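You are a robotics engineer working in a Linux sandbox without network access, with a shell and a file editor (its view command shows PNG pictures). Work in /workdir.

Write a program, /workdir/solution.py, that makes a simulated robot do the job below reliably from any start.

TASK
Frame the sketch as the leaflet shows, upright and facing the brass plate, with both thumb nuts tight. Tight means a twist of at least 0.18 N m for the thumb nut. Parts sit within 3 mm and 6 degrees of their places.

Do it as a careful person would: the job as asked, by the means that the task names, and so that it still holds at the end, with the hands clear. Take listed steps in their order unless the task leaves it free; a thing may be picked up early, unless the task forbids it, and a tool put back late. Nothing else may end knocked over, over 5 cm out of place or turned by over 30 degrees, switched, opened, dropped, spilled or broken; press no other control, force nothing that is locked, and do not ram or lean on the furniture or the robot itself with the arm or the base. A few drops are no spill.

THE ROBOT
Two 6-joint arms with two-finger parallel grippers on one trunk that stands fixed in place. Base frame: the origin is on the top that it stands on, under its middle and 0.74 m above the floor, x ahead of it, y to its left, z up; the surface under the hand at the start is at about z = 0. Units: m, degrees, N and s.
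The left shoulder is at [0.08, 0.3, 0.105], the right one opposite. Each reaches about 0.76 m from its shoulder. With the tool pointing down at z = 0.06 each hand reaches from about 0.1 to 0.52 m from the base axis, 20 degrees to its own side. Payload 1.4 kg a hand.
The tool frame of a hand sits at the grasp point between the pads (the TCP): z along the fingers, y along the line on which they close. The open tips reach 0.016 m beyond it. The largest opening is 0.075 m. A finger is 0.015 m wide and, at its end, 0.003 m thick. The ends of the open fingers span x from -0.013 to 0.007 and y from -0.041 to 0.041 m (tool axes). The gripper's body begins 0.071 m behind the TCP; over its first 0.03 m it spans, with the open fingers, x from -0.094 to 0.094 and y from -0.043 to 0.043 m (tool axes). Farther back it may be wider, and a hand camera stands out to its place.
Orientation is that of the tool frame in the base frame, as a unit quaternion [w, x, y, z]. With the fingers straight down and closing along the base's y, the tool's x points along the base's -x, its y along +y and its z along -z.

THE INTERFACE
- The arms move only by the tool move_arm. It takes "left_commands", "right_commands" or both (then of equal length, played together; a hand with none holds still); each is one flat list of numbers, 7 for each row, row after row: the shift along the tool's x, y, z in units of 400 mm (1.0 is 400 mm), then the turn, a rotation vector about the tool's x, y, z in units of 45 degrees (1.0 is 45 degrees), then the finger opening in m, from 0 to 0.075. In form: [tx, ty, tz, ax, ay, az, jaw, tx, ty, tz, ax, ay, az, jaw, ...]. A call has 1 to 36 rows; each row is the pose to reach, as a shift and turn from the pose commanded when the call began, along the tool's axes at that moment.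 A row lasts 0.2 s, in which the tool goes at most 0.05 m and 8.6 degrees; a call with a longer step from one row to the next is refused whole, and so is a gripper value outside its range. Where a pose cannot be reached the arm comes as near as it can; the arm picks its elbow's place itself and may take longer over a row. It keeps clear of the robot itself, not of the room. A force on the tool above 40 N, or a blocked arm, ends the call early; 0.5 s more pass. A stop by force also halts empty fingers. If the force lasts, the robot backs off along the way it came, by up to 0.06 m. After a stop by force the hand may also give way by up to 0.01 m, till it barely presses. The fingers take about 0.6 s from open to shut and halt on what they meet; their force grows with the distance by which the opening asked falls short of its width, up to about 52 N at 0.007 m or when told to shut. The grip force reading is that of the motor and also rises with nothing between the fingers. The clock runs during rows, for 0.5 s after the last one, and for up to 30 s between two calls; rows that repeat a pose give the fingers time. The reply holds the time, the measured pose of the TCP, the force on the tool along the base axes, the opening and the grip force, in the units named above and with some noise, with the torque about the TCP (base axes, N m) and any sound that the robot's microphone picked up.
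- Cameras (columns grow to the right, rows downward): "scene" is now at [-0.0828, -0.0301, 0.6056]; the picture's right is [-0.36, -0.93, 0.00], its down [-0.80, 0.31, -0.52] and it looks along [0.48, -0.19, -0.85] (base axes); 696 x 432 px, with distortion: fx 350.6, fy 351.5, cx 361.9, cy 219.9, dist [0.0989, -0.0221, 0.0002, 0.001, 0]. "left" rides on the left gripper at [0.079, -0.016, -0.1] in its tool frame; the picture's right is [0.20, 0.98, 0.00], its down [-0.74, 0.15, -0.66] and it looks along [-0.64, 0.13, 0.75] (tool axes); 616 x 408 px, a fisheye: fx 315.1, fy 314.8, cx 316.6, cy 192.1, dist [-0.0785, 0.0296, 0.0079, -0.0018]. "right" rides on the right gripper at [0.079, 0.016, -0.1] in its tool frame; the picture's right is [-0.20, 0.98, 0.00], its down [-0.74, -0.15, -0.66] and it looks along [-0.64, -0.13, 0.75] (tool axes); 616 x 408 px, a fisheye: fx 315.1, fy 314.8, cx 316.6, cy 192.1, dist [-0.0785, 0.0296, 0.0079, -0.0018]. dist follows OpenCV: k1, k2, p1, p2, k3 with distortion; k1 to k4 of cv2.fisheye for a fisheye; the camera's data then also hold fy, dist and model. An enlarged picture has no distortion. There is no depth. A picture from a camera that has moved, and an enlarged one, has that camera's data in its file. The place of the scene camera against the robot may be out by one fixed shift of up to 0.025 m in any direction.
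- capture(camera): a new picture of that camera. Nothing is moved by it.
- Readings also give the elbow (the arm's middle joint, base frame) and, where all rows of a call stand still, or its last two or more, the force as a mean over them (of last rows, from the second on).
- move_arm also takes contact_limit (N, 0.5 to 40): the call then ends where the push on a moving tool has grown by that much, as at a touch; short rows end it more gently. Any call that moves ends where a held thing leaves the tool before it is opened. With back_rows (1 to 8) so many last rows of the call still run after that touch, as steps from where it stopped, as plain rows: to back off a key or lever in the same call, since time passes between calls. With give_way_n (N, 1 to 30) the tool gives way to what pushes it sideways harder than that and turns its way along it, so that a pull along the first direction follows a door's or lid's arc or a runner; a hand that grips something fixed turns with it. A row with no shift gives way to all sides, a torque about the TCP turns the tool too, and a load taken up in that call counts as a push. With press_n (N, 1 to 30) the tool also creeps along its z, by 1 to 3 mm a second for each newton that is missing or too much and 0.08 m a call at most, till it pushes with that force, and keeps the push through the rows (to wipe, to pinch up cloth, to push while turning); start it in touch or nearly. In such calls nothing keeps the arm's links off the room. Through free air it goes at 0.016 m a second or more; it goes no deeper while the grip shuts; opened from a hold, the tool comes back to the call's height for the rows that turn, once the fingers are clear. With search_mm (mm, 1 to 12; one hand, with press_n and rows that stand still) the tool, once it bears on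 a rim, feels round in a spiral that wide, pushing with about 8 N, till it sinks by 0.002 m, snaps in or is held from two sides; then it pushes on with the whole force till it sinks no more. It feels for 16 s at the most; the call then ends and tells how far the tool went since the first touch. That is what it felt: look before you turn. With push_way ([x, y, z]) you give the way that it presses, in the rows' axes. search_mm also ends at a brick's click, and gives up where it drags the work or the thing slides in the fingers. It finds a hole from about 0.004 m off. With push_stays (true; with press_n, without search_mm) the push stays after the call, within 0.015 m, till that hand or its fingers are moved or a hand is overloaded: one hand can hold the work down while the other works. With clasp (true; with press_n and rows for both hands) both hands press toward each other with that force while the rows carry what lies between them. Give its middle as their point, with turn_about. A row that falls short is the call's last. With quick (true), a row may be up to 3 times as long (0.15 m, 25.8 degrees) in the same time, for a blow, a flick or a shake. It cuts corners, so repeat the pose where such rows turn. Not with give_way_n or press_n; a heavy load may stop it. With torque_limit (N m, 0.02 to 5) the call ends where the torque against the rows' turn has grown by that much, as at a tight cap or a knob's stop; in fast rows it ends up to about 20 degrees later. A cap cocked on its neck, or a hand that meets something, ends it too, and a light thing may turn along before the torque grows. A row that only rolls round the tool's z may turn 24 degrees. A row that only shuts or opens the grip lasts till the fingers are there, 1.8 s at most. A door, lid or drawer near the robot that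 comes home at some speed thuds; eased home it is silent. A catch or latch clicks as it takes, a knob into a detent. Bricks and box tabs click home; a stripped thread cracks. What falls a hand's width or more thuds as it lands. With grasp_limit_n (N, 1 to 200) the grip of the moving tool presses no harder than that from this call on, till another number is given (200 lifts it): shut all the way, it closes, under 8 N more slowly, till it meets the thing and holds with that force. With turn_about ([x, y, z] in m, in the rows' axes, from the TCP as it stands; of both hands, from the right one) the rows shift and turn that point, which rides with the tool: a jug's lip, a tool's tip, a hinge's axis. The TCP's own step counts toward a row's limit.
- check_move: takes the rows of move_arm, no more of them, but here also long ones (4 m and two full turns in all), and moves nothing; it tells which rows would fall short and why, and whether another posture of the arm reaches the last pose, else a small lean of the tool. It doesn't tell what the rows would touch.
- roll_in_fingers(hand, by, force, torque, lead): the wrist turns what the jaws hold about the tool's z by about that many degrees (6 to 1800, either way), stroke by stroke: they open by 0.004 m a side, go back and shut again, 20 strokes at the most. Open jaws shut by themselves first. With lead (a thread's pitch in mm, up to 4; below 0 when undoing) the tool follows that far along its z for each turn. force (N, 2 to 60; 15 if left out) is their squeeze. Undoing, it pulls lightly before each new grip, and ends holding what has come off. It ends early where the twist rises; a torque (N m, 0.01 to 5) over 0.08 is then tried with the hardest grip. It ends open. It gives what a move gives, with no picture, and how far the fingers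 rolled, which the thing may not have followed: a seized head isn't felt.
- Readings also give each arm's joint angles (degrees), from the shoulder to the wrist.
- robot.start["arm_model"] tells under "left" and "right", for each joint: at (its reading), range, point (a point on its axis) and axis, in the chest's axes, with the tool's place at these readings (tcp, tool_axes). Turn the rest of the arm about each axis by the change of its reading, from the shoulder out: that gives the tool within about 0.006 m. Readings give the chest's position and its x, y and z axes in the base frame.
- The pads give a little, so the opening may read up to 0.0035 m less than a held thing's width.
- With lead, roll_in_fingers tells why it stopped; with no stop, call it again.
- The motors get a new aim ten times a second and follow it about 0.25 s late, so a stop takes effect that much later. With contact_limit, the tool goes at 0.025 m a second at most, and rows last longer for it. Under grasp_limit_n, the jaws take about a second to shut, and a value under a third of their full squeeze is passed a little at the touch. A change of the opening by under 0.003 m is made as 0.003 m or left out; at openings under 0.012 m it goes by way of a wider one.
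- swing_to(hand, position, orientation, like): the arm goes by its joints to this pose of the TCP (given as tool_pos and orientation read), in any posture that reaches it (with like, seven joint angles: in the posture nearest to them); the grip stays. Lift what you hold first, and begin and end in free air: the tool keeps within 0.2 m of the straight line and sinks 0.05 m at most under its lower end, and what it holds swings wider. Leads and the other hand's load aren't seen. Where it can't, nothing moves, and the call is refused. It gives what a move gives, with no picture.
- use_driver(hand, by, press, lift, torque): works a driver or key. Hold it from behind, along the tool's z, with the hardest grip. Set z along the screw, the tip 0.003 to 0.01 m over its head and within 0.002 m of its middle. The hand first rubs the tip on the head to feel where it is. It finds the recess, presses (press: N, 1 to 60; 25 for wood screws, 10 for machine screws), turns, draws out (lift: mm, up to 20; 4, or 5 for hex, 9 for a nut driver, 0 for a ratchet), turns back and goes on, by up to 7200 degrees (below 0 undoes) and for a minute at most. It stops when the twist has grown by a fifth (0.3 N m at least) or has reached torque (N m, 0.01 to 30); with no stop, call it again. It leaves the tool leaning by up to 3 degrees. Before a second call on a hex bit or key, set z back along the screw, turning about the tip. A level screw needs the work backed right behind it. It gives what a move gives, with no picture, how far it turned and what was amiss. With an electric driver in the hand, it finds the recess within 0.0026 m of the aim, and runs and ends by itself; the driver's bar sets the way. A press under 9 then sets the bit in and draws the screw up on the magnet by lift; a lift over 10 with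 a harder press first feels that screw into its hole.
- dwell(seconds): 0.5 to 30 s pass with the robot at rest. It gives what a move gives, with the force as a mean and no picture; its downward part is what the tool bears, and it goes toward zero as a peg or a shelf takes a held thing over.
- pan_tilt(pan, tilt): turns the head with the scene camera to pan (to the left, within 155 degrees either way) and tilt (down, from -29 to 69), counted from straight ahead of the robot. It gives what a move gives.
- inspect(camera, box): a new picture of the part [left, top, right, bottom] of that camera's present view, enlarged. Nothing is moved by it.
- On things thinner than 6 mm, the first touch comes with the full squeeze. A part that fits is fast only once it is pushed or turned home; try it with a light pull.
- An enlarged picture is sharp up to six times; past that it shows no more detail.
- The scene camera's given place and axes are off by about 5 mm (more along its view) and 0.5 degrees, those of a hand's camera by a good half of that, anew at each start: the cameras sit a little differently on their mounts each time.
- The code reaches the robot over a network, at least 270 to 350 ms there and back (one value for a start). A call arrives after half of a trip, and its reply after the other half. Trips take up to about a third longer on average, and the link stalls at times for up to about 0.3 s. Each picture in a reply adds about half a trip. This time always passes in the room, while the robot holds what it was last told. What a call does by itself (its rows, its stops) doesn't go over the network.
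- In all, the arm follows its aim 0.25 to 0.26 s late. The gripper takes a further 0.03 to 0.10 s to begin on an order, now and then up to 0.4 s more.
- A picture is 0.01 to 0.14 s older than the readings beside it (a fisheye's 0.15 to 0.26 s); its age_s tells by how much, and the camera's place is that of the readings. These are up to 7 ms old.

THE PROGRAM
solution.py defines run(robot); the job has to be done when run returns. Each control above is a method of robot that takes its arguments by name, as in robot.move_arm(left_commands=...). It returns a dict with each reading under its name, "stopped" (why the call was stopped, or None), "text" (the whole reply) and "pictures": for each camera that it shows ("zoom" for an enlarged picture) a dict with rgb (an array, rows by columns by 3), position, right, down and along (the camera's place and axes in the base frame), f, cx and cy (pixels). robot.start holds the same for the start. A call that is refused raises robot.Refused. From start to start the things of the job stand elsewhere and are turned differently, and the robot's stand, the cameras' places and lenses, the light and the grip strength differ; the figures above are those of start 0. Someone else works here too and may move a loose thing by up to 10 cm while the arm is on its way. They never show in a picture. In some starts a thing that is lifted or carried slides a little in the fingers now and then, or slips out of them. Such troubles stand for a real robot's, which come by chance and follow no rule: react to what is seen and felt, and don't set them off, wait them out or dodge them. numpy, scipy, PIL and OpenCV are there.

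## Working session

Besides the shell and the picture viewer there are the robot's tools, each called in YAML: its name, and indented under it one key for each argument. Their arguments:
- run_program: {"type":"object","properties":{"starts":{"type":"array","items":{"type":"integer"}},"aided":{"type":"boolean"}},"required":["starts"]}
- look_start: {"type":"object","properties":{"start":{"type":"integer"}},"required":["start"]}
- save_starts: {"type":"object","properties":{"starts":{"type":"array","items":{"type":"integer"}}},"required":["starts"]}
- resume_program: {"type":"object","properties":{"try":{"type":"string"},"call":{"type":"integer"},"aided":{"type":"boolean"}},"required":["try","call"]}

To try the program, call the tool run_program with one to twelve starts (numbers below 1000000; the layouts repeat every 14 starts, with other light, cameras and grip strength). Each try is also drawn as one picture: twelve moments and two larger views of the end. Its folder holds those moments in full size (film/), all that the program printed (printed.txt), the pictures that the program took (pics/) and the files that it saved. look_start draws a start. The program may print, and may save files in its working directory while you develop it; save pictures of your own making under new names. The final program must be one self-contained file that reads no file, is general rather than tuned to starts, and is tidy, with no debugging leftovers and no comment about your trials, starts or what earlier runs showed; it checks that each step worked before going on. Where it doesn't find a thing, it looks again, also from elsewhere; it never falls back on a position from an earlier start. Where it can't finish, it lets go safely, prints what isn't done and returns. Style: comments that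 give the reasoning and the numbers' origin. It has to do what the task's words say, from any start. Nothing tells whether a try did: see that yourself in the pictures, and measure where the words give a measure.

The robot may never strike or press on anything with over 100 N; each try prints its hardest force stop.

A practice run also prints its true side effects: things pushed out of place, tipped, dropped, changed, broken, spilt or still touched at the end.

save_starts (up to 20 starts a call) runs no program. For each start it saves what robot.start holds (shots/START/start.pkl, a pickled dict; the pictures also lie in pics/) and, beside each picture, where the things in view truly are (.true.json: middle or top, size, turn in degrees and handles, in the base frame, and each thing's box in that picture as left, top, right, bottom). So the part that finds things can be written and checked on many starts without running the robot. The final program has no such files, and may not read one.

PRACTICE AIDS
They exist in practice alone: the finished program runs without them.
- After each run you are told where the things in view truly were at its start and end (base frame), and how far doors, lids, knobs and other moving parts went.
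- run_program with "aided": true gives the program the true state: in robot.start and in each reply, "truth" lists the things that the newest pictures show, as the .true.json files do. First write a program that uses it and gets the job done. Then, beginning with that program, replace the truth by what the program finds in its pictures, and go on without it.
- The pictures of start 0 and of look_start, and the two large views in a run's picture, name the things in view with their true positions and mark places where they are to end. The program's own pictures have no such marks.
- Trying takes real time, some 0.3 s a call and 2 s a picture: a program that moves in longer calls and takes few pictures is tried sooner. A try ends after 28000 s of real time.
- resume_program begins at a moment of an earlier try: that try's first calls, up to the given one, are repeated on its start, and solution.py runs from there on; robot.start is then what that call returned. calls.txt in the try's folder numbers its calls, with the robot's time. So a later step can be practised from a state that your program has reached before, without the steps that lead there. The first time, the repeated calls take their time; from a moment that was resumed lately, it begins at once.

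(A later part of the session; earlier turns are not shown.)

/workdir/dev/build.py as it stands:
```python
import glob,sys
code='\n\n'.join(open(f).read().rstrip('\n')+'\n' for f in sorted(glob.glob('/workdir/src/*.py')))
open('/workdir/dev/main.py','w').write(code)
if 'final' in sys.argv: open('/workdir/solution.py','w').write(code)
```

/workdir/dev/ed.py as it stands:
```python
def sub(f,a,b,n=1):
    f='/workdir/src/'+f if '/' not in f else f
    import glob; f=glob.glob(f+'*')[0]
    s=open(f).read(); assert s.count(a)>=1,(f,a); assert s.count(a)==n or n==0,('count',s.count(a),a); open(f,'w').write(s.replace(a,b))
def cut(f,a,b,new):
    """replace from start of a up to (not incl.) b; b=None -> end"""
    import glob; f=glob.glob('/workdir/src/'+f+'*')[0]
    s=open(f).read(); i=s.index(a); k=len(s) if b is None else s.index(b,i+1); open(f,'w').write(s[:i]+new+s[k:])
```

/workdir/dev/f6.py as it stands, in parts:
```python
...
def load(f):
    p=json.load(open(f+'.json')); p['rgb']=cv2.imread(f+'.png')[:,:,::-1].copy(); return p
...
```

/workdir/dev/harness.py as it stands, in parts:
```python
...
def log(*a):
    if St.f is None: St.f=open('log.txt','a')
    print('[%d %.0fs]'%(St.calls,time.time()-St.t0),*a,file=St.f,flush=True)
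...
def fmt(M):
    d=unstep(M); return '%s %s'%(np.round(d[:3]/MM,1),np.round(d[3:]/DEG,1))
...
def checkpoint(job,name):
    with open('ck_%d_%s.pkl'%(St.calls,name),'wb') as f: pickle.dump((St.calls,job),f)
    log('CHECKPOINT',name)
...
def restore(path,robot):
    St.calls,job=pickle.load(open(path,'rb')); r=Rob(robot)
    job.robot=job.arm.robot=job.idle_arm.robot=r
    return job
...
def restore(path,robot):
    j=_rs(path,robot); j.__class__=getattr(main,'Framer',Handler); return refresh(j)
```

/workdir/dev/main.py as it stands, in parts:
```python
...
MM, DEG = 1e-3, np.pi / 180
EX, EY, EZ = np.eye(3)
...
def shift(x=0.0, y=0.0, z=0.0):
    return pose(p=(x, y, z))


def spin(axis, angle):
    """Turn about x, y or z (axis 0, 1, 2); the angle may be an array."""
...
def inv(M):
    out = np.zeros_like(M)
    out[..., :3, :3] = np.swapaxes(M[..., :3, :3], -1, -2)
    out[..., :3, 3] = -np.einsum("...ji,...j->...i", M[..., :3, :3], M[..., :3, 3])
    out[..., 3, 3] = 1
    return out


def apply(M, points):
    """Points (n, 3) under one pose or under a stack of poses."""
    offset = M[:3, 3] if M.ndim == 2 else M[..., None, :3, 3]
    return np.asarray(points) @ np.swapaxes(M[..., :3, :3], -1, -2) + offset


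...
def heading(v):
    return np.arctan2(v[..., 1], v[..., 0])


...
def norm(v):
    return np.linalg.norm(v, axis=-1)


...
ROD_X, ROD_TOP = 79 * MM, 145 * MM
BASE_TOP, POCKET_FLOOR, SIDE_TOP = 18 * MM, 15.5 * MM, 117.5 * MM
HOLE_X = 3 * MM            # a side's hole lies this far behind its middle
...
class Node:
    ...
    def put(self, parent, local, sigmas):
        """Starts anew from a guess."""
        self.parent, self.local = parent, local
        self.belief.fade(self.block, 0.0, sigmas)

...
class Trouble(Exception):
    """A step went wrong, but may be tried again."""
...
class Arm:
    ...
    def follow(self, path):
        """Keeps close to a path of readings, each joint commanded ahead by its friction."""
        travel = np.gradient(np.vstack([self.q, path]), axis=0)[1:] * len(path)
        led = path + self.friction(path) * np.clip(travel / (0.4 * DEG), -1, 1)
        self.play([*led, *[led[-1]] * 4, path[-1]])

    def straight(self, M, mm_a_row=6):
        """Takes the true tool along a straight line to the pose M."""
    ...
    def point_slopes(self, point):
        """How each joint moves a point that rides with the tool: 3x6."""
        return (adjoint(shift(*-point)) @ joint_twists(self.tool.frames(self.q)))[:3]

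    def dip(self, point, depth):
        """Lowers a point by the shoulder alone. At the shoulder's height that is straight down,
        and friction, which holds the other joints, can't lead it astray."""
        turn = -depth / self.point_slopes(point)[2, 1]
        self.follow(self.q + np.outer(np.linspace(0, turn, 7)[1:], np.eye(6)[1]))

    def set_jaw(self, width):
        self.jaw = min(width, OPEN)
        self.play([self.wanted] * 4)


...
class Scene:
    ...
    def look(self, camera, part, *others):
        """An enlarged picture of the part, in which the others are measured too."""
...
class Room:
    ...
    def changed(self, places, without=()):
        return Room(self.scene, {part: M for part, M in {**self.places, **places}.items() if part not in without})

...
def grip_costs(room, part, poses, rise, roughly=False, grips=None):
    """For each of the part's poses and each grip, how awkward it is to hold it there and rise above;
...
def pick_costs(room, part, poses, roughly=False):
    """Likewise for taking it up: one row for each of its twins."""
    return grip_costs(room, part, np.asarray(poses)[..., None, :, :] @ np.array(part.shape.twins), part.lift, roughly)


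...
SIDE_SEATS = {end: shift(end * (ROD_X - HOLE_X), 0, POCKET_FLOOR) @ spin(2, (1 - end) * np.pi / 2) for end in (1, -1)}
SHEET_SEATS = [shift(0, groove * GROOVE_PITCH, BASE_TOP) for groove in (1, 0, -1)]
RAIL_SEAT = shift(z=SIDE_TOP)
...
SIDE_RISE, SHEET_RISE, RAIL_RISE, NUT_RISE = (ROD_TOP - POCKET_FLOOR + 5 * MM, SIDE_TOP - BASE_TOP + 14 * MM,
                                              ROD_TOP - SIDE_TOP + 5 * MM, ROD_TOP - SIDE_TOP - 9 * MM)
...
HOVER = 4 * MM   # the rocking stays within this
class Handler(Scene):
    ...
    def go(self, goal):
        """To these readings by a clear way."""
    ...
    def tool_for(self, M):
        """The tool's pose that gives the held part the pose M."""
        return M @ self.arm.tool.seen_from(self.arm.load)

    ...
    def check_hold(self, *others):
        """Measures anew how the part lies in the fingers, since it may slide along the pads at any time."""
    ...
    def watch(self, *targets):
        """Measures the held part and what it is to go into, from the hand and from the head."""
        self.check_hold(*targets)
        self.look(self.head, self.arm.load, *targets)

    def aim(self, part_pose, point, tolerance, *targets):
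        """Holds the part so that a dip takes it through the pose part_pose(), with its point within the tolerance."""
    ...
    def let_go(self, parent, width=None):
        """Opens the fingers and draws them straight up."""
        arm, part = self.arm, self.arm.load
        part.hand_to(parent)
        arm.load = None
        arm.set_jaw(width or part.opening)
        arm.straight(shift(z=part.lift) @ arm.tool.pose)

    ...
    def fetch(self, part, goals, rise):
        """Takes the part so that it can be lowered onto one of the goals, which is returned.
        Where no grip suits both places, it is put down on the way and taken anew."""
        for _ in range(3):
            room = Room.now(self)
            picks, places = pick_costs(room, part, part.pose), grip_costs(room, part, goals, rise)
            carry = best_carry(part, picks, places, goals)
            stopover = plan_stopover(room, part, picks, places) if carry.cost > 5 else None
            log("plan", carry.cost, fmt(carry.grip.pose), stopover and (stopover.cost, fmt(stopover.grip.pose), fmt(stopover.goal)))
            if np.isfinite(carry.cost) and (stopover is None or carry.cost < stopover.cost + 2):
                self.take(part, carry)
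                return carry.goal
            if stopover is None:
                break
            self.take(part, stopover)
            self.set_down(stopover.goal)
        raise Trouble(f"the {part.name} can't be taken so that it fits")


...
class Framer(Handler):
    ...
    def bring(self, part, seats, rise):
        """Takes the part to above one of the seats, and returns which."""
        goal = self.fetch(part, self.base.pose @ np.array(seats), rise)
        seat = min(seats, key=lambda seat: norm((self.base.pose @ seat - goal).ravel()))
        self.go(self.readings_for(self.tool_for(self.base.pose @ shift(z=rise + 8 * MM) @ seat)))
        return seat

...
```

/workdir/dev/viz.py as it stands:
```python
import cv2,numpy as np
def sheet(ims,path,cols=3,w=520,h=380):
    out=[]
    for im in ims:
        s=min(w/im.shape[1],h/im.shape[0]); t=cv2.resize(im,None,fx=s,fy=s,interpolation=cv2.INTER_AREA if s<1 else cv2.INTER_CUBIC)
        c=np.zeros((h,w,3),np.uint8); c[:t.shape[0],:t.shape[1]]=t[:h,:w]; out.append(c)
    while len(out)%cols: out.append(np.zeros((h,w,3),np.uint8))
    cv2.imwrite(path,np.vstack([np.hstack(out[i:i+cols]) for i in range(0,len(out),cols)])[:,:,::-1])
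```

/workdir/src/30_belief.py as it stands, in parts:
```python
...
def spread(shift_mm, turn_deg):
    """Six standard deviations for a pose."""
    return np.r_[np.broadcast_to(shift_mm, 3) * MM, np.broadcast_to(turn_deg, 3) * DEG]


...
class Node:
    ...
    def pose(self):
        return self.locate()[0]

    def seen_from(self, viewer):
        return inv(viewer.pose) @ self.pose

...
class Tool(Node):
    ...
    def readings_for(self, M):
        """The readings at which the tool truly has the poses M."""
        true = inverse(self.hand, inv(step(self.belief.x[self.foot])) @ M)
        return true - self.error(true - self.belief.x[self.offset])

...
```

resume_program:
  try: "020_start8"
  call: 106
  aided: true

```text
start 8: the program ran to its end; ended at 332 s after 24 calls; force stops 0; side effects: fr sketch is still touched; picture: runs/021_start8/film.png
truly, at the start (base frame, m): frame base middle [0.174, -0.122, 0.073], turned -144.0 degrees; frame side middle [0.363, -0.299, 0.051], turned 34.0 degrees; frame side middle [0.424, -0.243, 0.051], turned 13.0 degrees; ball and cone sketch middle [0.411, -0.089, 0.053], turned -87.0 degrees; window mount middle [0.371, -0.091, 0.053], turned -87.0 degrees; acrylic pane middle [0.331, -0.094, 0.053], turned -87.0 degrees; top rail middle [0.264, 0.147, 0.007], turned -9.0 degrees; thumb nut middle [0.235, -0.301, 0.009], turned -58.0 degrees; thumb nut middle [0.292, -0.272, 0.009], turned 122.0 degrees; manikin chest middle [0.351, 0.41, 0.05], turned -90.0 degrees; manikin forearm middle [0.281, 0.377, 0.052], turned -90.0 degrees; manikin forearm middle [0.281, 0.447, 0.052], turned -90.0 degrees; framing leaflet middle [0.575, -0.176, 0.133], turned -87.0 degrees; peg board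 middle [0.283, 0.45, 0.021], turned -90.0 degrees; sheet rack middle [0.369, -0.092, 0.012], turned -87.0 degrees; manikin upper arm middle [0.213, 0.413, 0.033], turned -90.0 degrees
truly, at the end (base frame, m): frame base middle [0.175, -0.048, 0.073], turned -138.0 degrees; frame side middle [0.232, 0.003, 0.067], turned 42.0 degrees; frame side middle [0.119, -0.099, 0.067], turned -138.0 degrees; ball and cone sketch middle [0.183, -0.055, 0.074], turned -138.0 degrees; window mount middle [0.371, -0.091, 0.053], turned -87.0 degrees; acrylic pane middle [0.331, -0.094, 0.053], turned -87.0 degrees; top rail middle [0.264, 0.147, 0.007], turned -9.0 degrees; thumb nut middle [0.235, -0.301, 0.009], turned -58.0 degrees; thumb nut middle [0.292, -0.272, 0.009], turned 122.0 degrees; manikin chest middle [0.351, 0.41, 0.05], turned -90.0 degrees; manikin forearm middle [0.281, 0.377, 0.052], turned -90.0 degrees; manikin forearm middle [0.281, 0.447, 0.052], turned -90.0 degrees; sheet rack middle [0.369, -0.092, 0.012], turned -87.0 degrees; peg board middle [0.283, 0.45, 0.021], turned -90.0 degrees; manikin upper arm middle [0.213, 0.413, 0.033], turned -90.0 degrees; manikin thigh middle [0.351, 0.525, 0.05], turned -90.0 degrees
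```

```bash
cd /workdir && dev/l | cut -c1-200; dev/v 021 4 400 01
```

```text
[106 76s] plan 0.43917987610007375 [ 0.  0. 96.] [-174.7    0.    43.5] None
[108 78s]    see right sketch True n269 q0.85 s1 c1.00 [ 1.2  0.8 -1. ] [ 0.2 -0.1 -0.3]
[109 79s] down [ 1.3 -0.   2.5] [-0.1  0.3  0. ]
[110 80s]    see right sketch True n276 q0.90 s1 c1.00 [-0.   0.3  0.4] [0.1 0.1 0.1]
[111 80s] width 0.002 55.3
[113 83s]    see right sketch True n290 q0.92 s1 c1.00 [-0.9 -0.5 -1.1] [-0.3 -0.1  0. ]
[114 86s] CHECKPOINT brought
[115 86s]    see scene side True n339 q0.91 s3 c1.00 [ 0.   0.  -0.1] [ 0.  -0.1  0.1]
[115 86s]    see scene side True n254 q0.89 s5 c0.83 [-0.  -0.  -0.1] [ 0.   0.3 -0.1]
[115 86s]    see scene base True n299 q0.89 s0 c0.90 [-0.  0.  0.] [0. 0. 0.]
[116 87s]    see right side True n338 q0.63 s1 c0.93 [-0.2  1.4  0. ] [ 0.  -0.1  0.3]
[116 87s]    see right side -
[116 87s]    see right base True n142 q0.82 s4 c1.00 [-1.  -0.  -0.8] [ 0.   0.1 -0.1]
[116 87s]    see right sketch True n296 q0.93 s2 c1.00 [-1.4  0.  -3. ] [-0.   0.8  0. ]
[117 88s]    see scene side True n363 q0.88 s2 c1.00 [ 0.  -0.  -0.1] [ 0. -0.  0.]
[117 88s]    see scene side True n47 q0.96 s1 c1.00 [ 0. -0.  0.] [-0.   0.  -0.1]
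[117 88s]    see scene base True n186 q0.73 s1 c0.90 [-0.  0. -0.] [0. 0. 0.]
[117 89s]    see scene sketch True n272 q0.94 s4 c1.00 [-0.5 -0.1 -0.7] [ 0.1 -0.1 -0. ]
[119 92s]   settled [-0.17  0.41  0.74] [-0.2  0.2  1. ] [0.3 0.2 0.2] [-0.21 -0.06 -0.18 -0.07 -0.15  0.  ]
[120 94s]   settled [-1.01  0.05  1.13] [-1.  -0.2  1.6] [0.2 0.4 0.2] [-0.16  0.02 -0.13 -0.07 -0.15  0.  ]
[121 97s]   settled [ 0.31  0.39 -0.56] [ 0.3  0.1 -0.6] [ 0.4 -0.   0.2] [-0.12  0.01 -0.18 -0.07 -0.15  0.  ]
[122 98s]    see right side True n317 q0.64 s0 c0.92 [-0.4 -0.3 -0.1] [ 0.  0. -0.]
[122 98s]    see right side -
[122 98s]    see right base True n134 q0.83 s2 c1.00 [-0.6  0.1 -0.4] [ 0.  0. -0.]
[122 98s]    see right sketch True n299 q0.95 s0 c1.00 [-0.1 -0.   0.1] [-0.   0.1 -0. ]
[123 99s]    see scene side True n334 q0.87 s1 c1.00 [ 0.1 -0.  -0.1] [ 0. -0.  0.]
[123 99s]    see scene side True n79 q0.90 s0 c1.00 [-0.   0.  -0.1] [-0. -0.  0.]
[123 99s]    see scene base True n208 q0.75 s1 c0.92 [-0.  0. -0.] [0. 0. 0.]
[123 99s]    see scene sketch True n254 q0.94 s1 c1.00 [-0. -0.  0.] [ 0.1 -0.   0. ]
[123 99s]   watched [ 0.3   0.15 -0.07] [ 0.3 -0.2 -0. ] [0.4 0.  0.3] [0.22 0.21 0.44 0.09 0.18 0.15]
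[123 99s] before [ 69.99   0.25   3.93 -69.54  -0.37  15.3 ]
[124 100s] dipped [ 68.9    0.27 -11.63 -71.1   -0.28 -10.43] [ -1.1  -0.  -11. ] [2.  0.5 0.2]
[125 101s]    see right side True n299 q0.63 s3 c0.89 [ 0.2 -0.7  0.3] [-0.1 -0.1 -0. ]
[125 101s]    see right side -
[125 101s]    see right base True n150 q0.86 s1 c0.62 [-0.1  0.  -0.1] [-0. -0. -0.]
[125 101s]    see right sketch True n290 q0.95 s0 c1.00 [0.  0.  0.1] [-0.   0.  -0.1]
[126 102s]    see scene side True n299 q0.79 s3 c1.00 [ 0.1 -0.  -0.1] [-0. -0.  0.]
[126 102s]    see scene side True n174 q0.87 s2 c1.00 [-0.   0.  -0.1] [0.  0.  0.1]
[126 102s]    see scene base True n219 q0.89 s1 c0.95 [-0.  0. -0.] [0. 0. 0.]
[126 103s]    see scene sketch True n234 q0.95 s1 c1.00 [ 0.2 -0.   0.2] [0. 0. 0.]
[126 103s]   seen [ 69.24  -0.19 -11.61 -70.76  -0.95 -10.45] [ -0.8  -0.6 -11. ] [1.9 0.5 0.3]
[126 103s] CHECKPOINT entered
[127 104s] lowered to 60.0 [ 0.3 -0.1 -0.2] [-0.3 -0.1  0. ]
[128 105s]    see right sketch True n297 q0.93 s0 c1.00 [ 0.3  0.  -0.1] [-0.  -0.2 -0.1]
[129 107s] lowered to 8.0 [-1.3 -0.1 -1.2] [-0.1  0.  -0. ]
[130 108s]    see right sketch True n181 q0.87 s0 c1.00 [-0.8  0.   0.1] [-0.   0.4  0. ]
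29
```

View /tmp/a.png

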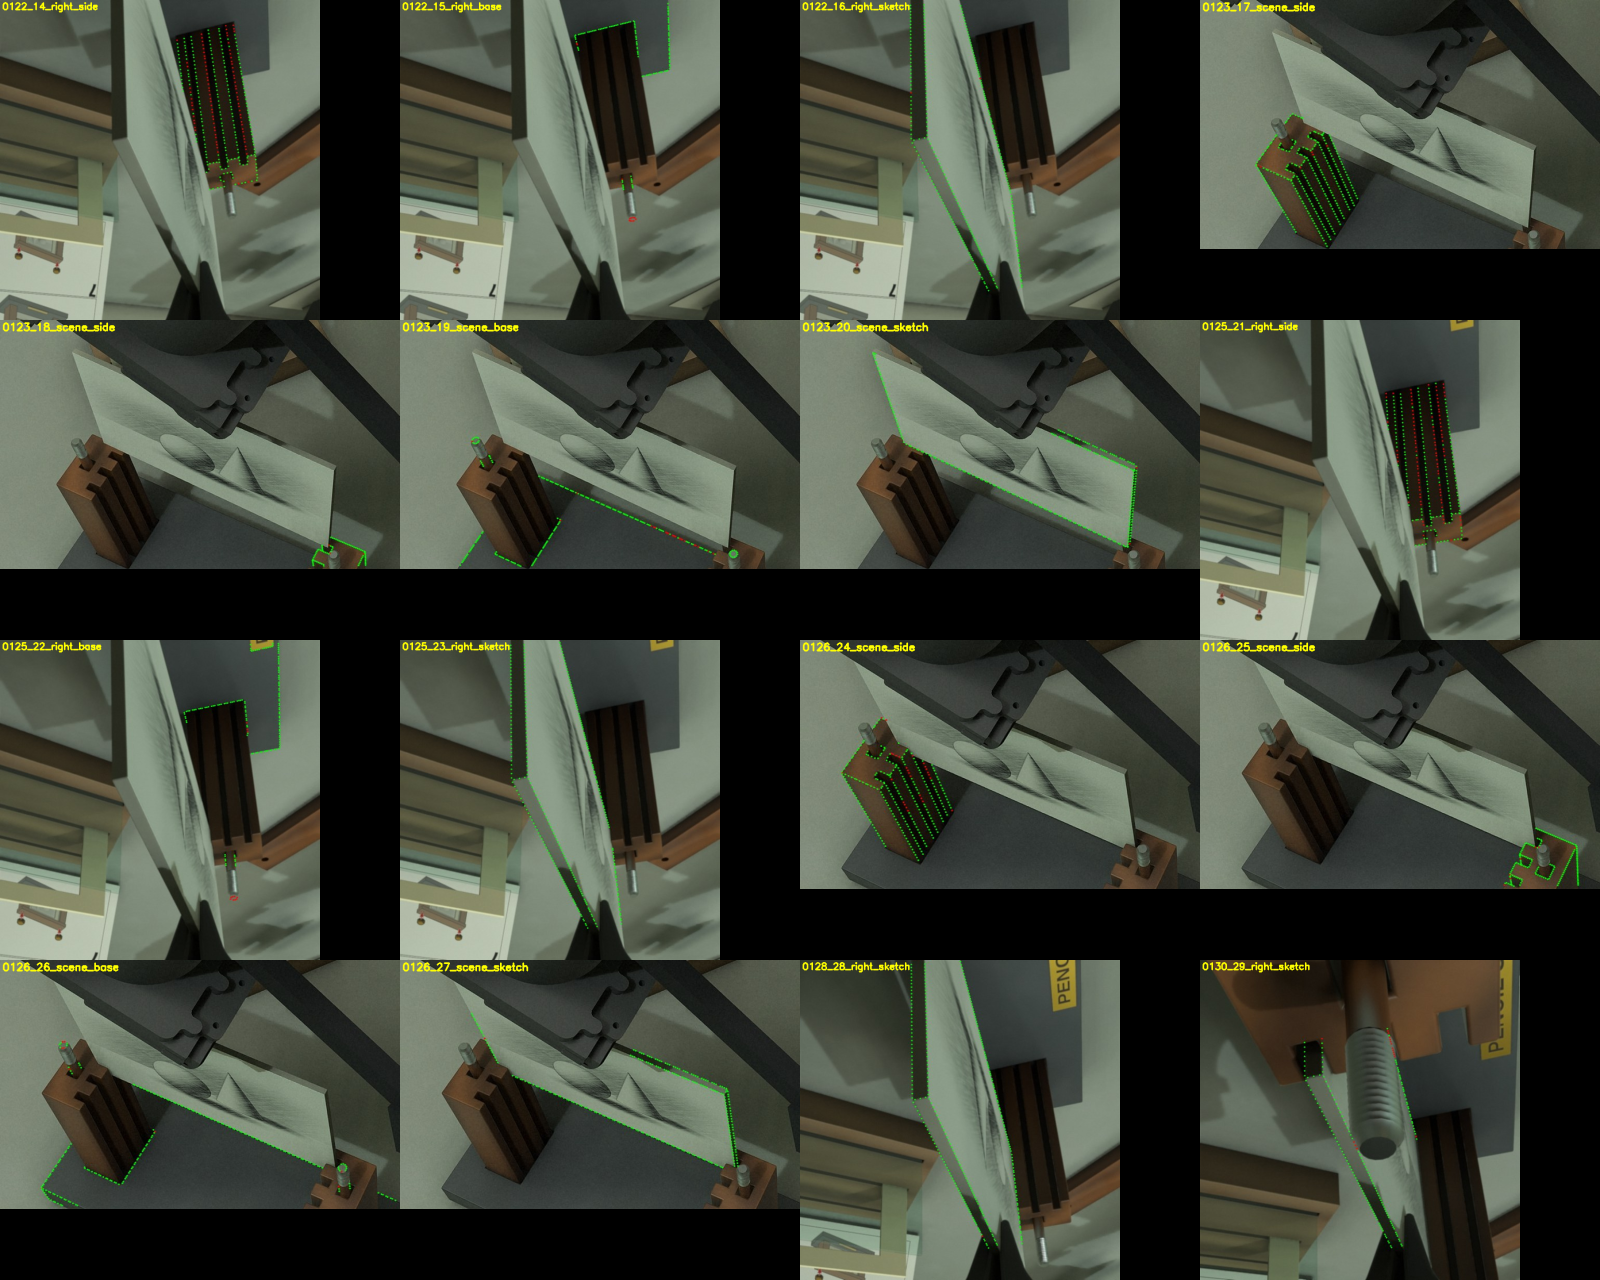

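```bash
cd /workdir && cat > src/90_job.py <<'EOF'
# ---------------------------------------------------------------- the leaflet's steps

class Framer(Handler):
    def lower(self, seat, height, **options):
        self.arm.straight(self.tool_for(self.base.pose @ shift(z=height) @ seat), **options)
        log("lowered to", height / MM, fmt(inv(shift(z=height) @ seat) @ self.arm.load.seen_from(self.base)))

    def bring(self, part, seats, rise):
        """Takes the part to above one of the seats, and returns which."""
        goal = self.fetch(part, self.base.pose @ np.array(seats), rise)
        seat = min(seats, key=lambda seat: norm((self.base.pose @ seat - goal).ravel()))
        self.go(self.readings_for(self.tool_for(self.base.pose @ shift(z=rise + 8 * MM) @ seat)))
        return seat

    def enter(self, level, feet, tolerance, depth, *targets, tilt=0.0):
        """Gets the held part's feet, its holes or corners, onto the rods or into the grooves.
        level() is its pose as they just arrive there. Tilted, it enters with one foot after the other."""
        arm, part = self.arm, self.arm.load
        feet = np.array(sorted(feet, key=lambda foot: norm(apply(level(), foot) - arm.foot)))
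        # Its first foot keeps 0.7 mm inward, which leaves the second one room when the tilt is gone.
        way = np.sign(feet[0, 0]) * (tilt > 0)
        tilted = pose(p=feet[0] - way * 0.7 * MM * EX) @ spin(1, way * tilt) @ pose(p=-feet[0])

        def offsets():
            return apply(inv(level()) @ part.pose, feet) - feet

        self.look(self.head, self.base, *[target for target in targets if target is not self.base])
        self.watch(*targets)
        for _ in range(5):
            self.aim(lambda: level() @ tilted, feet[0], np.array(tolerance) * MM, *targets)
            log("before", offsets().ravel() / MM)
            arm.dip(apply(part.pose, feet), offsets()[:, 2] + depth)
            log("dipped", offsets().ravel() / MM, fmt(inv(level()) @ part.pose))
            self.watch(*targets)
            log("  seen", offsets().ravel() / MM, fmt(inv(level()) @ part.pose))
            if (offsets()[:, 2] < -depth / 2).all() and (norm(offsets()[:, :2]) < 3 * MM).all():
                return
            arm.straight(self.tool_for(shift(z=HOVER + 2 * MM) @ level() @ tilted))
        raise Trouble(f"the {part.name} doesn't go in")

    def over_rods(self, seat):
        return lambda: self.base.pose @ shift(z=ROD_TOP - seat[2, 3]) @ seat

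    def over_grooves(self, seat):
        """The sides have some play, so a sheet goes by their grooves rather than by the base."""
        def level():
            ends = [apply(side.seen_from(self.base), (-5 * MM, seat[1, 3] * side.local[0, 0], 102 * MM)) for side in self.sides]
            left, right = sorted(ends, key=lambda end: end[0])
            return self.base.pose @ shift(*(left + right)[:2] / 2, SIDE_TOP) @ spin(2, heading(right - left))
        return level

    def leave(self, seat, width=None):
        """Lets go and checks how the part sits."""
        part = self.arm.load
        self.let_go(self.base, width)
        part.put(self.base, seat, spread((0.7, 0.7, 1.5), (0.4, 0.4, 1.5)))
        self.look(self.arm.camera, part, self.base)
        self.look(self.head, part, self.base)
        log("seated", fmt(inv(seat) @ part.seen_from(self.base)))

    def fit_side(self, side, end):
        seat = self.bring(side, [SIDE_SEATS[end]], SIDE_RISE)
        self.enter(self.over_rods(seat), [HOLE_X * EX], (0.8, 0.8, 2), 8 * MM, self.base)
        for height in (0.07, 0.015):
            self.lower(seat, height)
            self.check_hold()
        self.lower(seat, -2 * MM, mm_a_row=3)
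        self.leave(seat)

    def fit_sheet(self, sheet, seat):
        self.bring(sheet, [seat], SHEET_RISE)
        self.enter(self.over_grooves(seat), np.outer((-70 * MM, 70 * MM), EX), (0.8, 0.4, 2), 9 * MM,
                   *self.sides, self.base, tilt=3.5 * DEG)
        self.slide_home(seat)

    def slide_home(self, seat):
        self.lower(seat, 0.06)
        self.check_hold()
        # Only the fingers' thin ends fit between two sheets, and there is no room to open them far.
        self.lower(seat, 6 * MM)
        self.leave(seat, 7 * MM)

    def fit_rail(self):
        seat = self.bring(self.rail, [RAIL_SEAT @ twin for twin in self.rail.shape.twins], RAIL_RISE)
        self.enter(self.over_rods(seat), np.outer((-ROD_X, ROD_X), EX), (0.8, 0.7, 2), 8 * MM, self.base, *self.sides, tilt=2 * DEG)
        self.lower(seat, -2 * MM, mm_a_row=3)
        self.leave(seat)
EOF
cat > /tmp/e.py <<'EOF'
import sys; sys.path.insert(0,'dev')
from ed import *
cut('50','    def dip(','    def set_jaw','''    def dip(self, points, depths):
        """Lowers each point by at least its depth, by the shoulder alone. At the shoulder's height
        that is straight down, and friction, which holds the other joints, can't lead it astray."""
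        turn = max(-depth / self.point_slopes(point)[2, 1] for point, depth in zip(points, depths))
        self.follow(self.q + np.outer(np.linspace(0, turn, 7)[1:], np.eye(6)[1]))

''')
sub('80','''            picks, places = pick_costs(room, part, part.pose), grip_costs(room, part, goals, rise)
''','''            # The fingers are meant to come near the sheets that are in the frame.
            framed = [sheet for sheet in self.sheets if sheet.parent is self.base]
            picks, places = pick_costs(room, part, part.pose), grip_costs(room.changed({}, framed), part, goals, rise)
''')
EOF
python /tmp/e.py && python dev/build.py && cat > solution.py <<'EOF'
import sys; sys.path.insert(0,'/workdir/dev')
from harness import *
def run(robot):
    j=restore('/workdir/runs/021_start8/ck_126_entered.pkl',robot); arm=j.arm
    j.slide_home(SHEET_SEATS[0]); checkpoint(j,'sheet')
    for s,seat in list(zip(j.sheets,SHEET_SEATS))[1:]:
        j.fit_sheet(s,seat); checkpoint(j,'sheet')
    j.fit_rail(); checkpoint(j,'rail')
EOF
```

```text
(no output)
```

resume_program:
  try: "021_start8"
  call: 126
  aided: true

```text
start 8: the program ran to its end; ended at 633 s after 109 calls; force stops 0; side effects: none; picture: runs/022_start8/film.png
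truly, at the start (base frame, m): frame base middle [0.174, -0.122, 0.073], turned -144.0 degrees; frame side middle [0.363, -0.299, 0.051], turned 34.0 degrees; frame side middle [0.424, -0.243, 0.051], turned 13.0 degrees; ball and cone sketch middle [0.411, -0.089, 0.053], turned -87.0 degrees; window mount middle [0.371, -0.091, 0.053], turned -87.0 degrees; acrylic pane middle [0.331, -0.094, 0.053], turned -87.0 degrees; top rail middle [0.264, 0.147, 0.007], turned -9.0 degrees; thumb nut middle [0.235, -0.301, 0.009], turned -58.0 degrees; thumb nut middle [0.292, -0.272, 0.009], turned 122.0 degrees; manikin chest middle [0.351, 0.41, 0.05], turned -90.0 degrees; manikin forearm middle [0.281, 0.377, 0.052], turned -90.0 degrees; manikin forearm middle [0.281, 0.447, 0.052], turned -90.0 degrees; framing leaflet middle [0.575, -0.176, 0.133], turned -87.0 degrees; peg board middle [0.283, 0.45, 0.021], turned -90.0 degrees; sheet rack middle [0.369, -0.092, 0.012], turned -87.0 degrees; manikin upper arm middle [0.213, 0.413, 0.033], turned -90.0 degrees
truly, at the end (base frame, m): frame base middle [0.175, -0.048, 0.073], turned -138.0 degrees; frame side middle [0.232, 0.003, 0.067], turned 41.0 degrees; frame side middle [0.119, -0.099, 0.067], turned -138.0 degrees; ball and cone sketch middle [0.183, -0.056, 0.068], turned -138.0 degrees; window mount middle [0.176, -0.048, 0.068], turned -138.0 degrees; acrylic pane middle [0.167, -0.04, 0.068], turned -138.0 degrees; top rail middle [0.174, -0.048, 0.125], turned 42.0 degrees; thumb nut middle [0.235, -0.301, 0.009], turned -58.0 degrees; thumb nut middle [0.292, -0.272, 0.009], turned 122.0 degrees; manikin chest middle [0.351, 0.41, 0.05], turned -90.0 degrees; manikin forearm middle [0.281, 0.377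, 0.052], turned -90.0 degrees; manikin forearm middle [0.281, 0.447, 0.052], turned -90.0 degrees; peg board middle [0.283, 0.45, 0.021], turned -90.0 degrees; manikin upper arm middle [0.213, 0.413, 0.033], turned -90.0 degrees; manikin thigh middle [0.351, 0.525, 0.05], turned -90.0 degrees; sheet rack middle [0.37, -0.091, 0.012], turned -87.0 degrees
```

```bash
cd /workdir && dev/ll . ; cat $(ls -d runs/* | tail -1)/printed.txt | tail -20
```

```text
[127 20s] lowered to 60.0 [-0.4 -0.3 -0.6] [-0.1  0.1  0.2]
[129 23s] lowered to 6.0 [-0.5  0.  -1.1] [-0.1 -0.2 -0.3]
[133 26s] seated [ 0.4  0.3 -0.9] [-0.  -0.2 -0.3]
[133 26s] CHECKPOINT sheet
[133 26s] plan 0.27005640781547646 [ 0.  0. 96.] [-174.7    0.    43.5] None
[136 28s] down [ 0.5 -1.3  2.3] [-0.1 -0.2 -0. ]
[138 29s] width 0.002 54.8
[146 40s]   settled [-2.39 -0.74  1.14] [-2.4 -0.6  1.6] [-0.3  0.4 -0.2] [ 0.14  0.01 -0.08  0.01 -0.08  0.01]
[147 42s]   settled [-0.55 -0.5   0.51] [-0.6 -0.5  0.9] [-0.3  0.4  0. ] [ 0.11  0.01 -0.03  0.01 -0.08  0.01]
[148 44s]   settled [-0.35 -0.43  0.41] [-0.3 -0.5  0.9] [-0.3  0.4  0. ] [ 0.09  0.02 -0.    0.01 -0.08  0.01]
[149 46s]   settled [-0.18 -0.18 -0.33] [-0.2 -0.2 -0. ] [-0.3  0.3 -0. ] [ 0.07 -0.02 -0.    0.01 -0.08  0.01]
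[151 48s]   watched [ 0.11 -0.89  0.47] [ 0.1 -1.2  0.8] [-0.3  0.3  0.2] [0.18 0.16 0.37 0.08 0.15 0.12]
[152 50s]   settled [ 0.95  0.11 -0.89] [ 1.   0.  -0.9] [-0.1 -0.   0.1] [ 0.05 -0.02 -0.08  0.01 -0.08  0.01]
[153 53s]   settled [-0.9  -0.32  1.3 ] [-0.9 -0.3  1.9] [-0.3  0.5 -0. ] [ 0.04  0.02  0.01  0.01 -0.08  0.01]
[154 55s]   settled [ 0.63 -0.13 -0.73] [ 0.6 -0.3 -0.7] [-0.1  0.   0.1] [ 0.    0.   -0.04  0.01 -0.08  0.01]
[156 58s]   watched [ 0.6  -0.03 -0.45] [ 0.6 -0.1 -0.4] [-0.1  0.1  0.1] [0.17 0.15 0.35 0.07 0.15 0.11]
[156 58s] before [ 0.25  0.09  3.53  0.7  -0.1  14.79]
[157 59s] dipped [ -0.69  -0.02 -11.15  -0.68  -0.22  -9.13] [ -0.7  -0.1 -10.1] [1.5 0.8 0.1]
[159 62s]   seen [ -0.44  -0.18 -11.5   -0.43  -0.57  -9.6 ] [ -0.4  -0.4 -10.6] [1.5 0.8 0.1]
[160 63s] lowered to 60.0 [ 0.  -0.2 -0.5] [-0.  -0.1  0.4]
[162 65s] lowered to 6.0 [ 0.3  0.6 -1.8] [ 0.1 -0.3 -0.1]
[166 68s] seated [-0.6  0.9 -1.3] [ 0.1 -0.1 -0. ]
[166 68s] CHECKPOINT sheet
[166 68s] plan 0.26926397720772866 [ 0.  0. 96.] [-174.7    0.    43.5] None
[169 71s] down [ 0.8 -0.   2. ] [-0.4  0.2  0. ]
[171 72s] width 0.002 54.9
[179 82s]   settled [ 0.81  0.16 -0.28] [ 0.8  0.3 -0.6] [ 0.  -0.2 -0.1] [ 0.02 -0.03 -0.03 -0.07 -0.04 -0.03]
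[180 85s]   settled [ 0.45  0.1  -1.17] [ 0.4  0.4 -1.7] [ 0.1 -0.4 -0.2] [ 0.04 -0.08 -0.1  -0.07 -0.04 -0.03]
[182 87s]   watched [ 0.23 -0.1  -6.42] [ 0.2  0.2 -6.7] [ 0.1 -0.2 -0.2] [0.2  0.17 0.45 0.09 0.16 0.11]
[184 89s]   settled [-0.32  0.24  0.45] [-0.3  0.6  2.2] [-0.9  1.4 -0.2] [ 0.08 -0.1  -0.06 -0.07 -0.04 -0.03]
[186 92s]   settled [ 0.18 -0.43 -0.17] [ 0.2 -1.  -0.4] [-0.  -0.2  0.4] [ 0.07 -0.19 -0.   -0.07  0.2   0.26]
[187 94s]   settled [ 0.31 -0.44 -0.25] [ 0.3  0.1 -0.2] [-0.   0.1 -0.4] [ 0.04 -0.14 -0.07 -0.07  0.12 -0.15]
[188 97s]   settled [-0.47  0.61  0.51] [-0.5  0.6  0.7] [0.  0.1 0. ] [ 0.08 -0.11 -0.04 -0.07  0.11 -0.09]
[190 99s]   watched [-0.64  0.81  0.54] [-0.6  0.8  0.6] [0.1 0.1 0. ] [0.2  0.16 0.43 0.08 0.15 0.11]
[191 101s]   settled [ 0.76  0.25 -1.16] [ 0.8 -0.2 -1.5] [ 0.3 -0.3  0.3] [ 0.06 -0.15 -0.11 -0.07  0.11 -0.09]
[192 103s]   settled [-0.31  0.26  0.59] [-0.3  0.   0.8] [0.1 0.1 0.2] [ 0.03 -0.13 -0.07 -0.08  0.09 -0.02]
[194 107s]   watched [-0.25  0.31  0.87] [-0.3  0.1  0.9] [0.1 0.  0.2] [0.17 0.15 0.41 0.08 0.14 0.1 ]
[194 107s] before [-0.51  0.45  4.91 -0.07  0.11 15.96]
[195 108s] dipped [-2.6  -0.29 -5.62 -2.51 -0.44 -0.58] [-2.6 -0.4 -3.1] [1.  2.1 0. ]
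[197 111s]   seen [-2.69 -0.41 -6.25 -2.6  -0.64 -1.41] [-2.6 -0.5 -3.8] [1.  2.  0.1]
[200 114s]   settled [-0.07 -0.31  0.04] [-0.1 -0.1  0.1] [-0.1  0.  -0.1] [ 0.06 -0.1  -0.09 -0.05  0.11 -0.06]
[202 117s]   watched [-0.75  0.23 -0.11] [-0.7  0.5  0.4] [-0.1  0.4 -0.2] [0.2  0.15 0.41 0.08 0.16 0.1 ]
[202 117s] before [-1.07  0.36  3.98 -0.56  0.86 15.9 ]
[203 118s] dipped [ -1.79   0.26 -12.21  -1.78   0.37 -10.16] [ -1.8   0.3 -11.2] [ 1.8  0.8 -0.1]
[205 120s]   seen [ -1.67   0.03 -12.96  -1.66   0.3  -11.62] [ -1.7   0.2 -12.3] [ 1.8  0.5 -0.1]
[206 121s] lowered to 60.0 [-0.   0.2 -0.4] [0.1 0.  0.4]
[208 124s] lowered to 6.0 [ 1.7  0.5 -2.4] [ 0.  -0.3 -0.1]
[212 127s] seated [-0.  -0.1 -0.6] [-0.1  0.   0.2]
[212 127s] CHECKPOINT sheet
[212 127s] plan 2.9414809362377907 [ 0.   0.  19.9] [-173.9    0.    46.6] None
[215 129s] down [ 0.7 -1.8  2.8] [ 0.5 -0.2 -0.4]
[217 131s] width 0.0351 54.8
[225 140s]   settled [-0.13  0.5   0.21] [-0.1  0.3  0.3] [0.1 0.  0.2] [ 0.06 -0.12 -0.07 -0.05  0.09  0.02]
[227 142s]   watched [-0.32 -0.13 -0.02] [-0.3 -0.5 -0. ] [0.  0.  0.3] [0.11 0.12 0.3  0.21 0.09 0.06]
[227 142s] before [-0.11  0.26  4.01  0.12 -0.42 12.59]
[228 143s] dipped [-1.16  0.02 -7.88 -1.16 -0.41 -8.72] [-1.2 -0.2 -8.3] [ 1.5 -0.3  0.2]
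[230 145s]   seen [-0.91 -0.12 -7.89 -0.9  -0.71 -8.93] [-0.9 -0.4 -8.4] [ 1.4 -0.4  0.2]
[231 146s] lowered to -2.0 [0.6 0.  1.3] [0.2 0.  0.1]
[235 149s] seated [ 0.8 -0.3 -0.9] [-0.  -0.2  0.1]
[235 149s] CHECKPOINT rail
```

```bash
cd /workdir && python - <<'EOF'
import json,glob
f=sorted(glob.glob('shots/8/pics/*scene*.true.json'))[0]
d=json.load(open(f))
for t in (d if isinstance(d,list) else d.get('things',d)): print(t)
EOF
dev/v 022 4 400 0171 0173 0176 0182 0197 0211 0212 0227 0234 0235
```

```text
{'name': 'frame base', 'centre': [0.174, -0.122, 0.073], 'size': [0.21, 0.08, 0.145], 'yaw': -144.0, 'tilt': 0, 'foot_top_z': [0.0, 0.145], 'box': [307, 238, 396, 319]}
{'name': 'frame side', 'centre': [0.363, -0.299, 0.051], 'size': [0.024, 0.036, 0.102], 'yaw': 34.0, 'tilt': 0, 'foot_top_z': [0.0, 0.102], 'box': [374, 180, 390, 214]}
{'name': 'frame side', 'centre': [0.424, -0.243, 0.051], 'size': [0.024, 0.036, 0.102], 'yaw': 13.0, 'tilt': 0, 'foot_top_z': [0.0, 0.102], 'box': [349, 173, 363, 205]}
{'name': 'ball and cone sketch', 'centre': [0.411, -0.089, 0.053], 'size': [0.14, 0.003, 0.096], 'yaw': -87.0, 'tilt': 3, 'foot_top_z': [0.005, 0.101], 'box': [280, 187, 331, 221]}
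{'name': 'window mount', 'centre': [0.371, -0.091, 0.053], 'size': [0.14, 0.003, 0.096], 'yaw': -87.0, 'tilt': 3, 'foot_top_z': [0.005, 0.101], 'box': [284, 197, 338, 234]}
{'name': 'acrylic pane', 'centre': [0.331, -0.094, 0.053], 'size': [0.14, 0.003, 0.096], 'yaw': -87.0, 'tilt': 3, 'foot_top_z': [0.005, 0.101], 'box': [290, 207, 343, 244]}
{'name': 'top rail', 'centre': [0.264, 0.147, 0.007], 'size': [0.184, 0.036, 0.014], 'yaw': -9.0, 'tilt': 0, 'foot_top_z': [0.0, 0.014], 'box': [222, 257, 244, 335]}
{'name': 'thumb nut', 'centre': [0.235, -0.301, 0.009], 'size': [0.026, 0.026, 0.018], 'yaw': -58.0, 'tilt': 0, 'foot_top_z': [0.0, 0.018], 'box': [397, 234, 406, 243]}
{'name': 'thumb nut', 'centre': [0.292, -0.272, 0.009], 'size': [0.026, 0.026, 0.018], 'yaw': 122.0, 'tilt': 0, 'foot_top_z': [0.0, 0.018], 'box': [379, 222, 388, 231]}
{'name': 'manikin chest', 'centre': [0.351, 0.41, 0.05], 'size': [0.094, 0.034, 0.071], 'yaw': -90.0, 'tilt': 0, 'foot_top_z': [0.014, 0.085], 'box': [58, 288, 116, 313]}
{'name': 'manikin forearm', 'centre': [0.281, 0.377, 0.052], 'size': [0.015, 0.015, 0.076], 'yaw': -90.0, 'tilt': 0, 'foot_top_z': [0.014, 0.09], 'box': [82, 317, 120, 334]}
{'name': 'manikin forearm', 'centre': [0.281, 0.447, 0.052], 'size': [0.015, 0.015, 0.076], 'yaw': -90.0, 'tilt': 0, 'foot_top_z': [0.014, 0.09]}
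{'name': 'framing leaflet', 'centre': [0.575, -0.176, 0.133], 'size': [0.42, 0.193, 0.265], 'yaw': -87.0, 'tilt': 0, 'foot_top_z': [0.0, 0.265], 'box': [218, 76, 389, 217]}
{'name': 'peg board', 'centre': [0.283, 0.45, 0.021], 'size': [0.2, 0.18, 0.042], 'yaw': -90.0, 'tilt': 0, 'foot_top_z': [0.0, 0.042], 'box': [-7, 287, 139, 421]}
{'name': 'sheet rack', 'centre': [0.369, -0.092, 0.012], 'size': [0.16, 0.11, 0.024], 'yaw': -87.0, 'tilt': 0, 'foot_top_z': [0.0, 0.024], 'box': [283, 207, 349, 254]}
{'name': 'manikin upper arm', 'centre': [0.213, 0.413, 0.033], 'size': [0.072, 0.018, 0.027], 'yaw': -90.0, 'tilt': 4, 'foot_top_z': [0.018, 0.049], 'box': [98, 359, 107, 366]}
24
```

View /tmp/a.png

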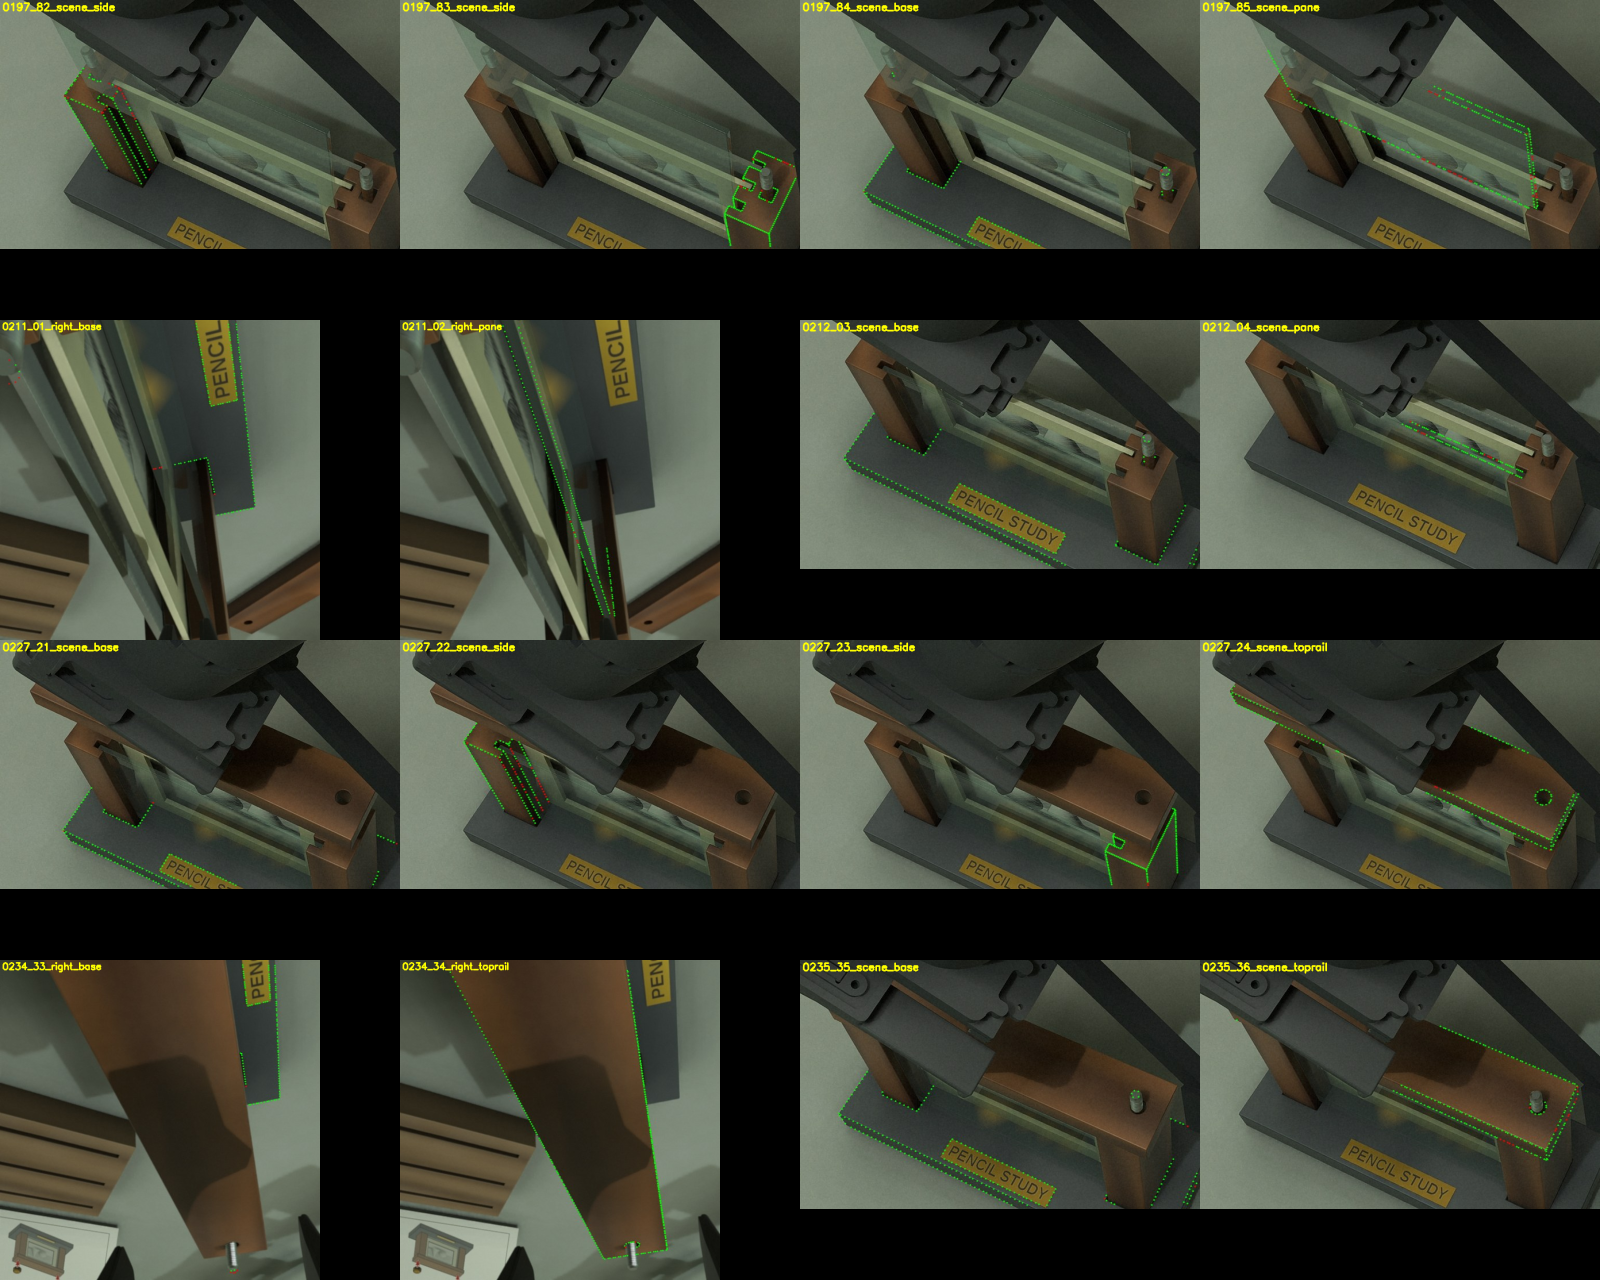

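```bash
cd /workdir && cat dev/dbg.py dev/resid.py
```

```text
import numpy as np, cv2
from viz import sheet
def overlay(m,im=None,before=None):
    im=np.ascontiguousarray(m.picture.data['rgb']).copy() if im is None else im
    uv=m.picture.pixels(m.M,m.points)
    f=getattr(m,'fits',np.zeros(len(uv)))
    for u,w in zip(uv,f): cv2.circle(im,tuple(np.round(u*16).astype(int).tolist()),14,(0,255,0) if w>.4 else (255,0,0),-1,cv2.LINE_AA,4)
    return im
import json,glob
def loadpic(run,call):
    f=sorted(glob.glob('/workdir/runs/%s*/pics/%03d_*.png'%(run,call)))[-1]
    d=json.load(open(f[:-4]+'.json')); d['rgb']=cv2.imread(f)[:,:,::-1].copy(); return d
import pickle,main,types
SH={'base':main.base_shape,'rack':main.rack_shape,'top rail':main.rail_shape,'side':main.side_shape,'thumb nut':main.nut_shape,'sketch':lambda:main.sheet_shape(None),'pane':lambda:main.sheet_shape(None),'mount':lambda:main.sheet_shape(None,True)}
def cases(run,calls=None,name=None):
    r=sorted(glob.glob('/workdir/runs/%s*'%run))[-1]; idx={}; P={}
    for f in glob.glob(r+'/pics/*.json'):
        if 'true' in f: continue
        d=json.load(open(f)); idx[(d['f'],d['cx'],d['cy'],d.get('age_s'),tuple(d['position']))]=f[:-5]+'.png'
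    f=open(r+'/cases.pkl','rb')
    while True:
        try: c=pickle.load(f)
        except EOFError: return
        if calls is not None and c['call'] not in calls or name and c['name']!=name: continue
        d=c['lens']; k=(d['f'],d['cx'],d['cy'],d.get('age_s'),tuple(d['position']))
        if k not in P: P={k:main.Picture(dict(d,rgb=cv2.imread(idx[k])[:,:,::-1].copy()),types.SimpleNamespace(table_colour=c['colour']))}
        def hidden(points,balls=c['cells'][0],others=c['cells'][1]):
            cov=main.behind_balls(points,np.zeros(3),balls)
            for M,b in others: cov|=main.behind_boxes(main.apply(M,points),M[:3,3],b)
            return cov
        yield c['call'],c['name'],P[k],SH[c['name']](),c['M'],c['S'],hidden
"""mean signed residual (mm, along outward-ish normal in part axes) per model edge"""
import sys; sys.path.insert(0,'/workdir/dev')
from harness import *; from dbg import *
def resid(it,loose=spread(2,2),minn=25):
    E={}
    for call,name,p,sh,M,S,h in it:
        m=best_match(p,sh,M,S+np.diag(loose**2),h)
        if m is None or m.quality<.5: continue
        d=-m.distances(m.M); J=np.einsum('ni,nij->nj',m.normal,p.slopes(m.M,m.points))[:,:3]
        for s,dd,g,f in zip(m.samples,d,J,m.fits):
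            if f>.15:
                k=s[12] if s[12]>=0 else (round(s[0]*1e3/79)*79,)
                if s[12]<0: r=s[:3]-(np.sign(s[0])*.079 if name=='base' else 0,0,s[2]); E.setdefault(k,[]).append((s,dd/(g@r/norm(r))*1e3,None,call))
                else: E.setdefault(k,[]).append((s,dd,g,call))
    for k,v in E.items():
        if len(v)<minn: continue
        s=np.array([x[0] for x in v]); d=np.array([x[1] for x in v])
        if v[0][2] is None: print('round',k,len(v),'%.2f'%np.median(d)); continue
        G=np.array([x[2] for x in v])*MM; x=np.linalg.solve(G.T@G+.02*np.trace(G.T@G)*np.eye(3),G.T@d)
        print(np.round(s[:,:3].mean(0)*1e3,1),np.round(abs(s[0,3:6])).astype(int),len(v),len({x[3] for x in v}),np.round(x,2))
if __name__=='__main__':
    import itertools
    resid(itertools.chain(*[cases(r,None,sys.argv[1]) for r in sys.argv[2:]]),minn=int(60))
```

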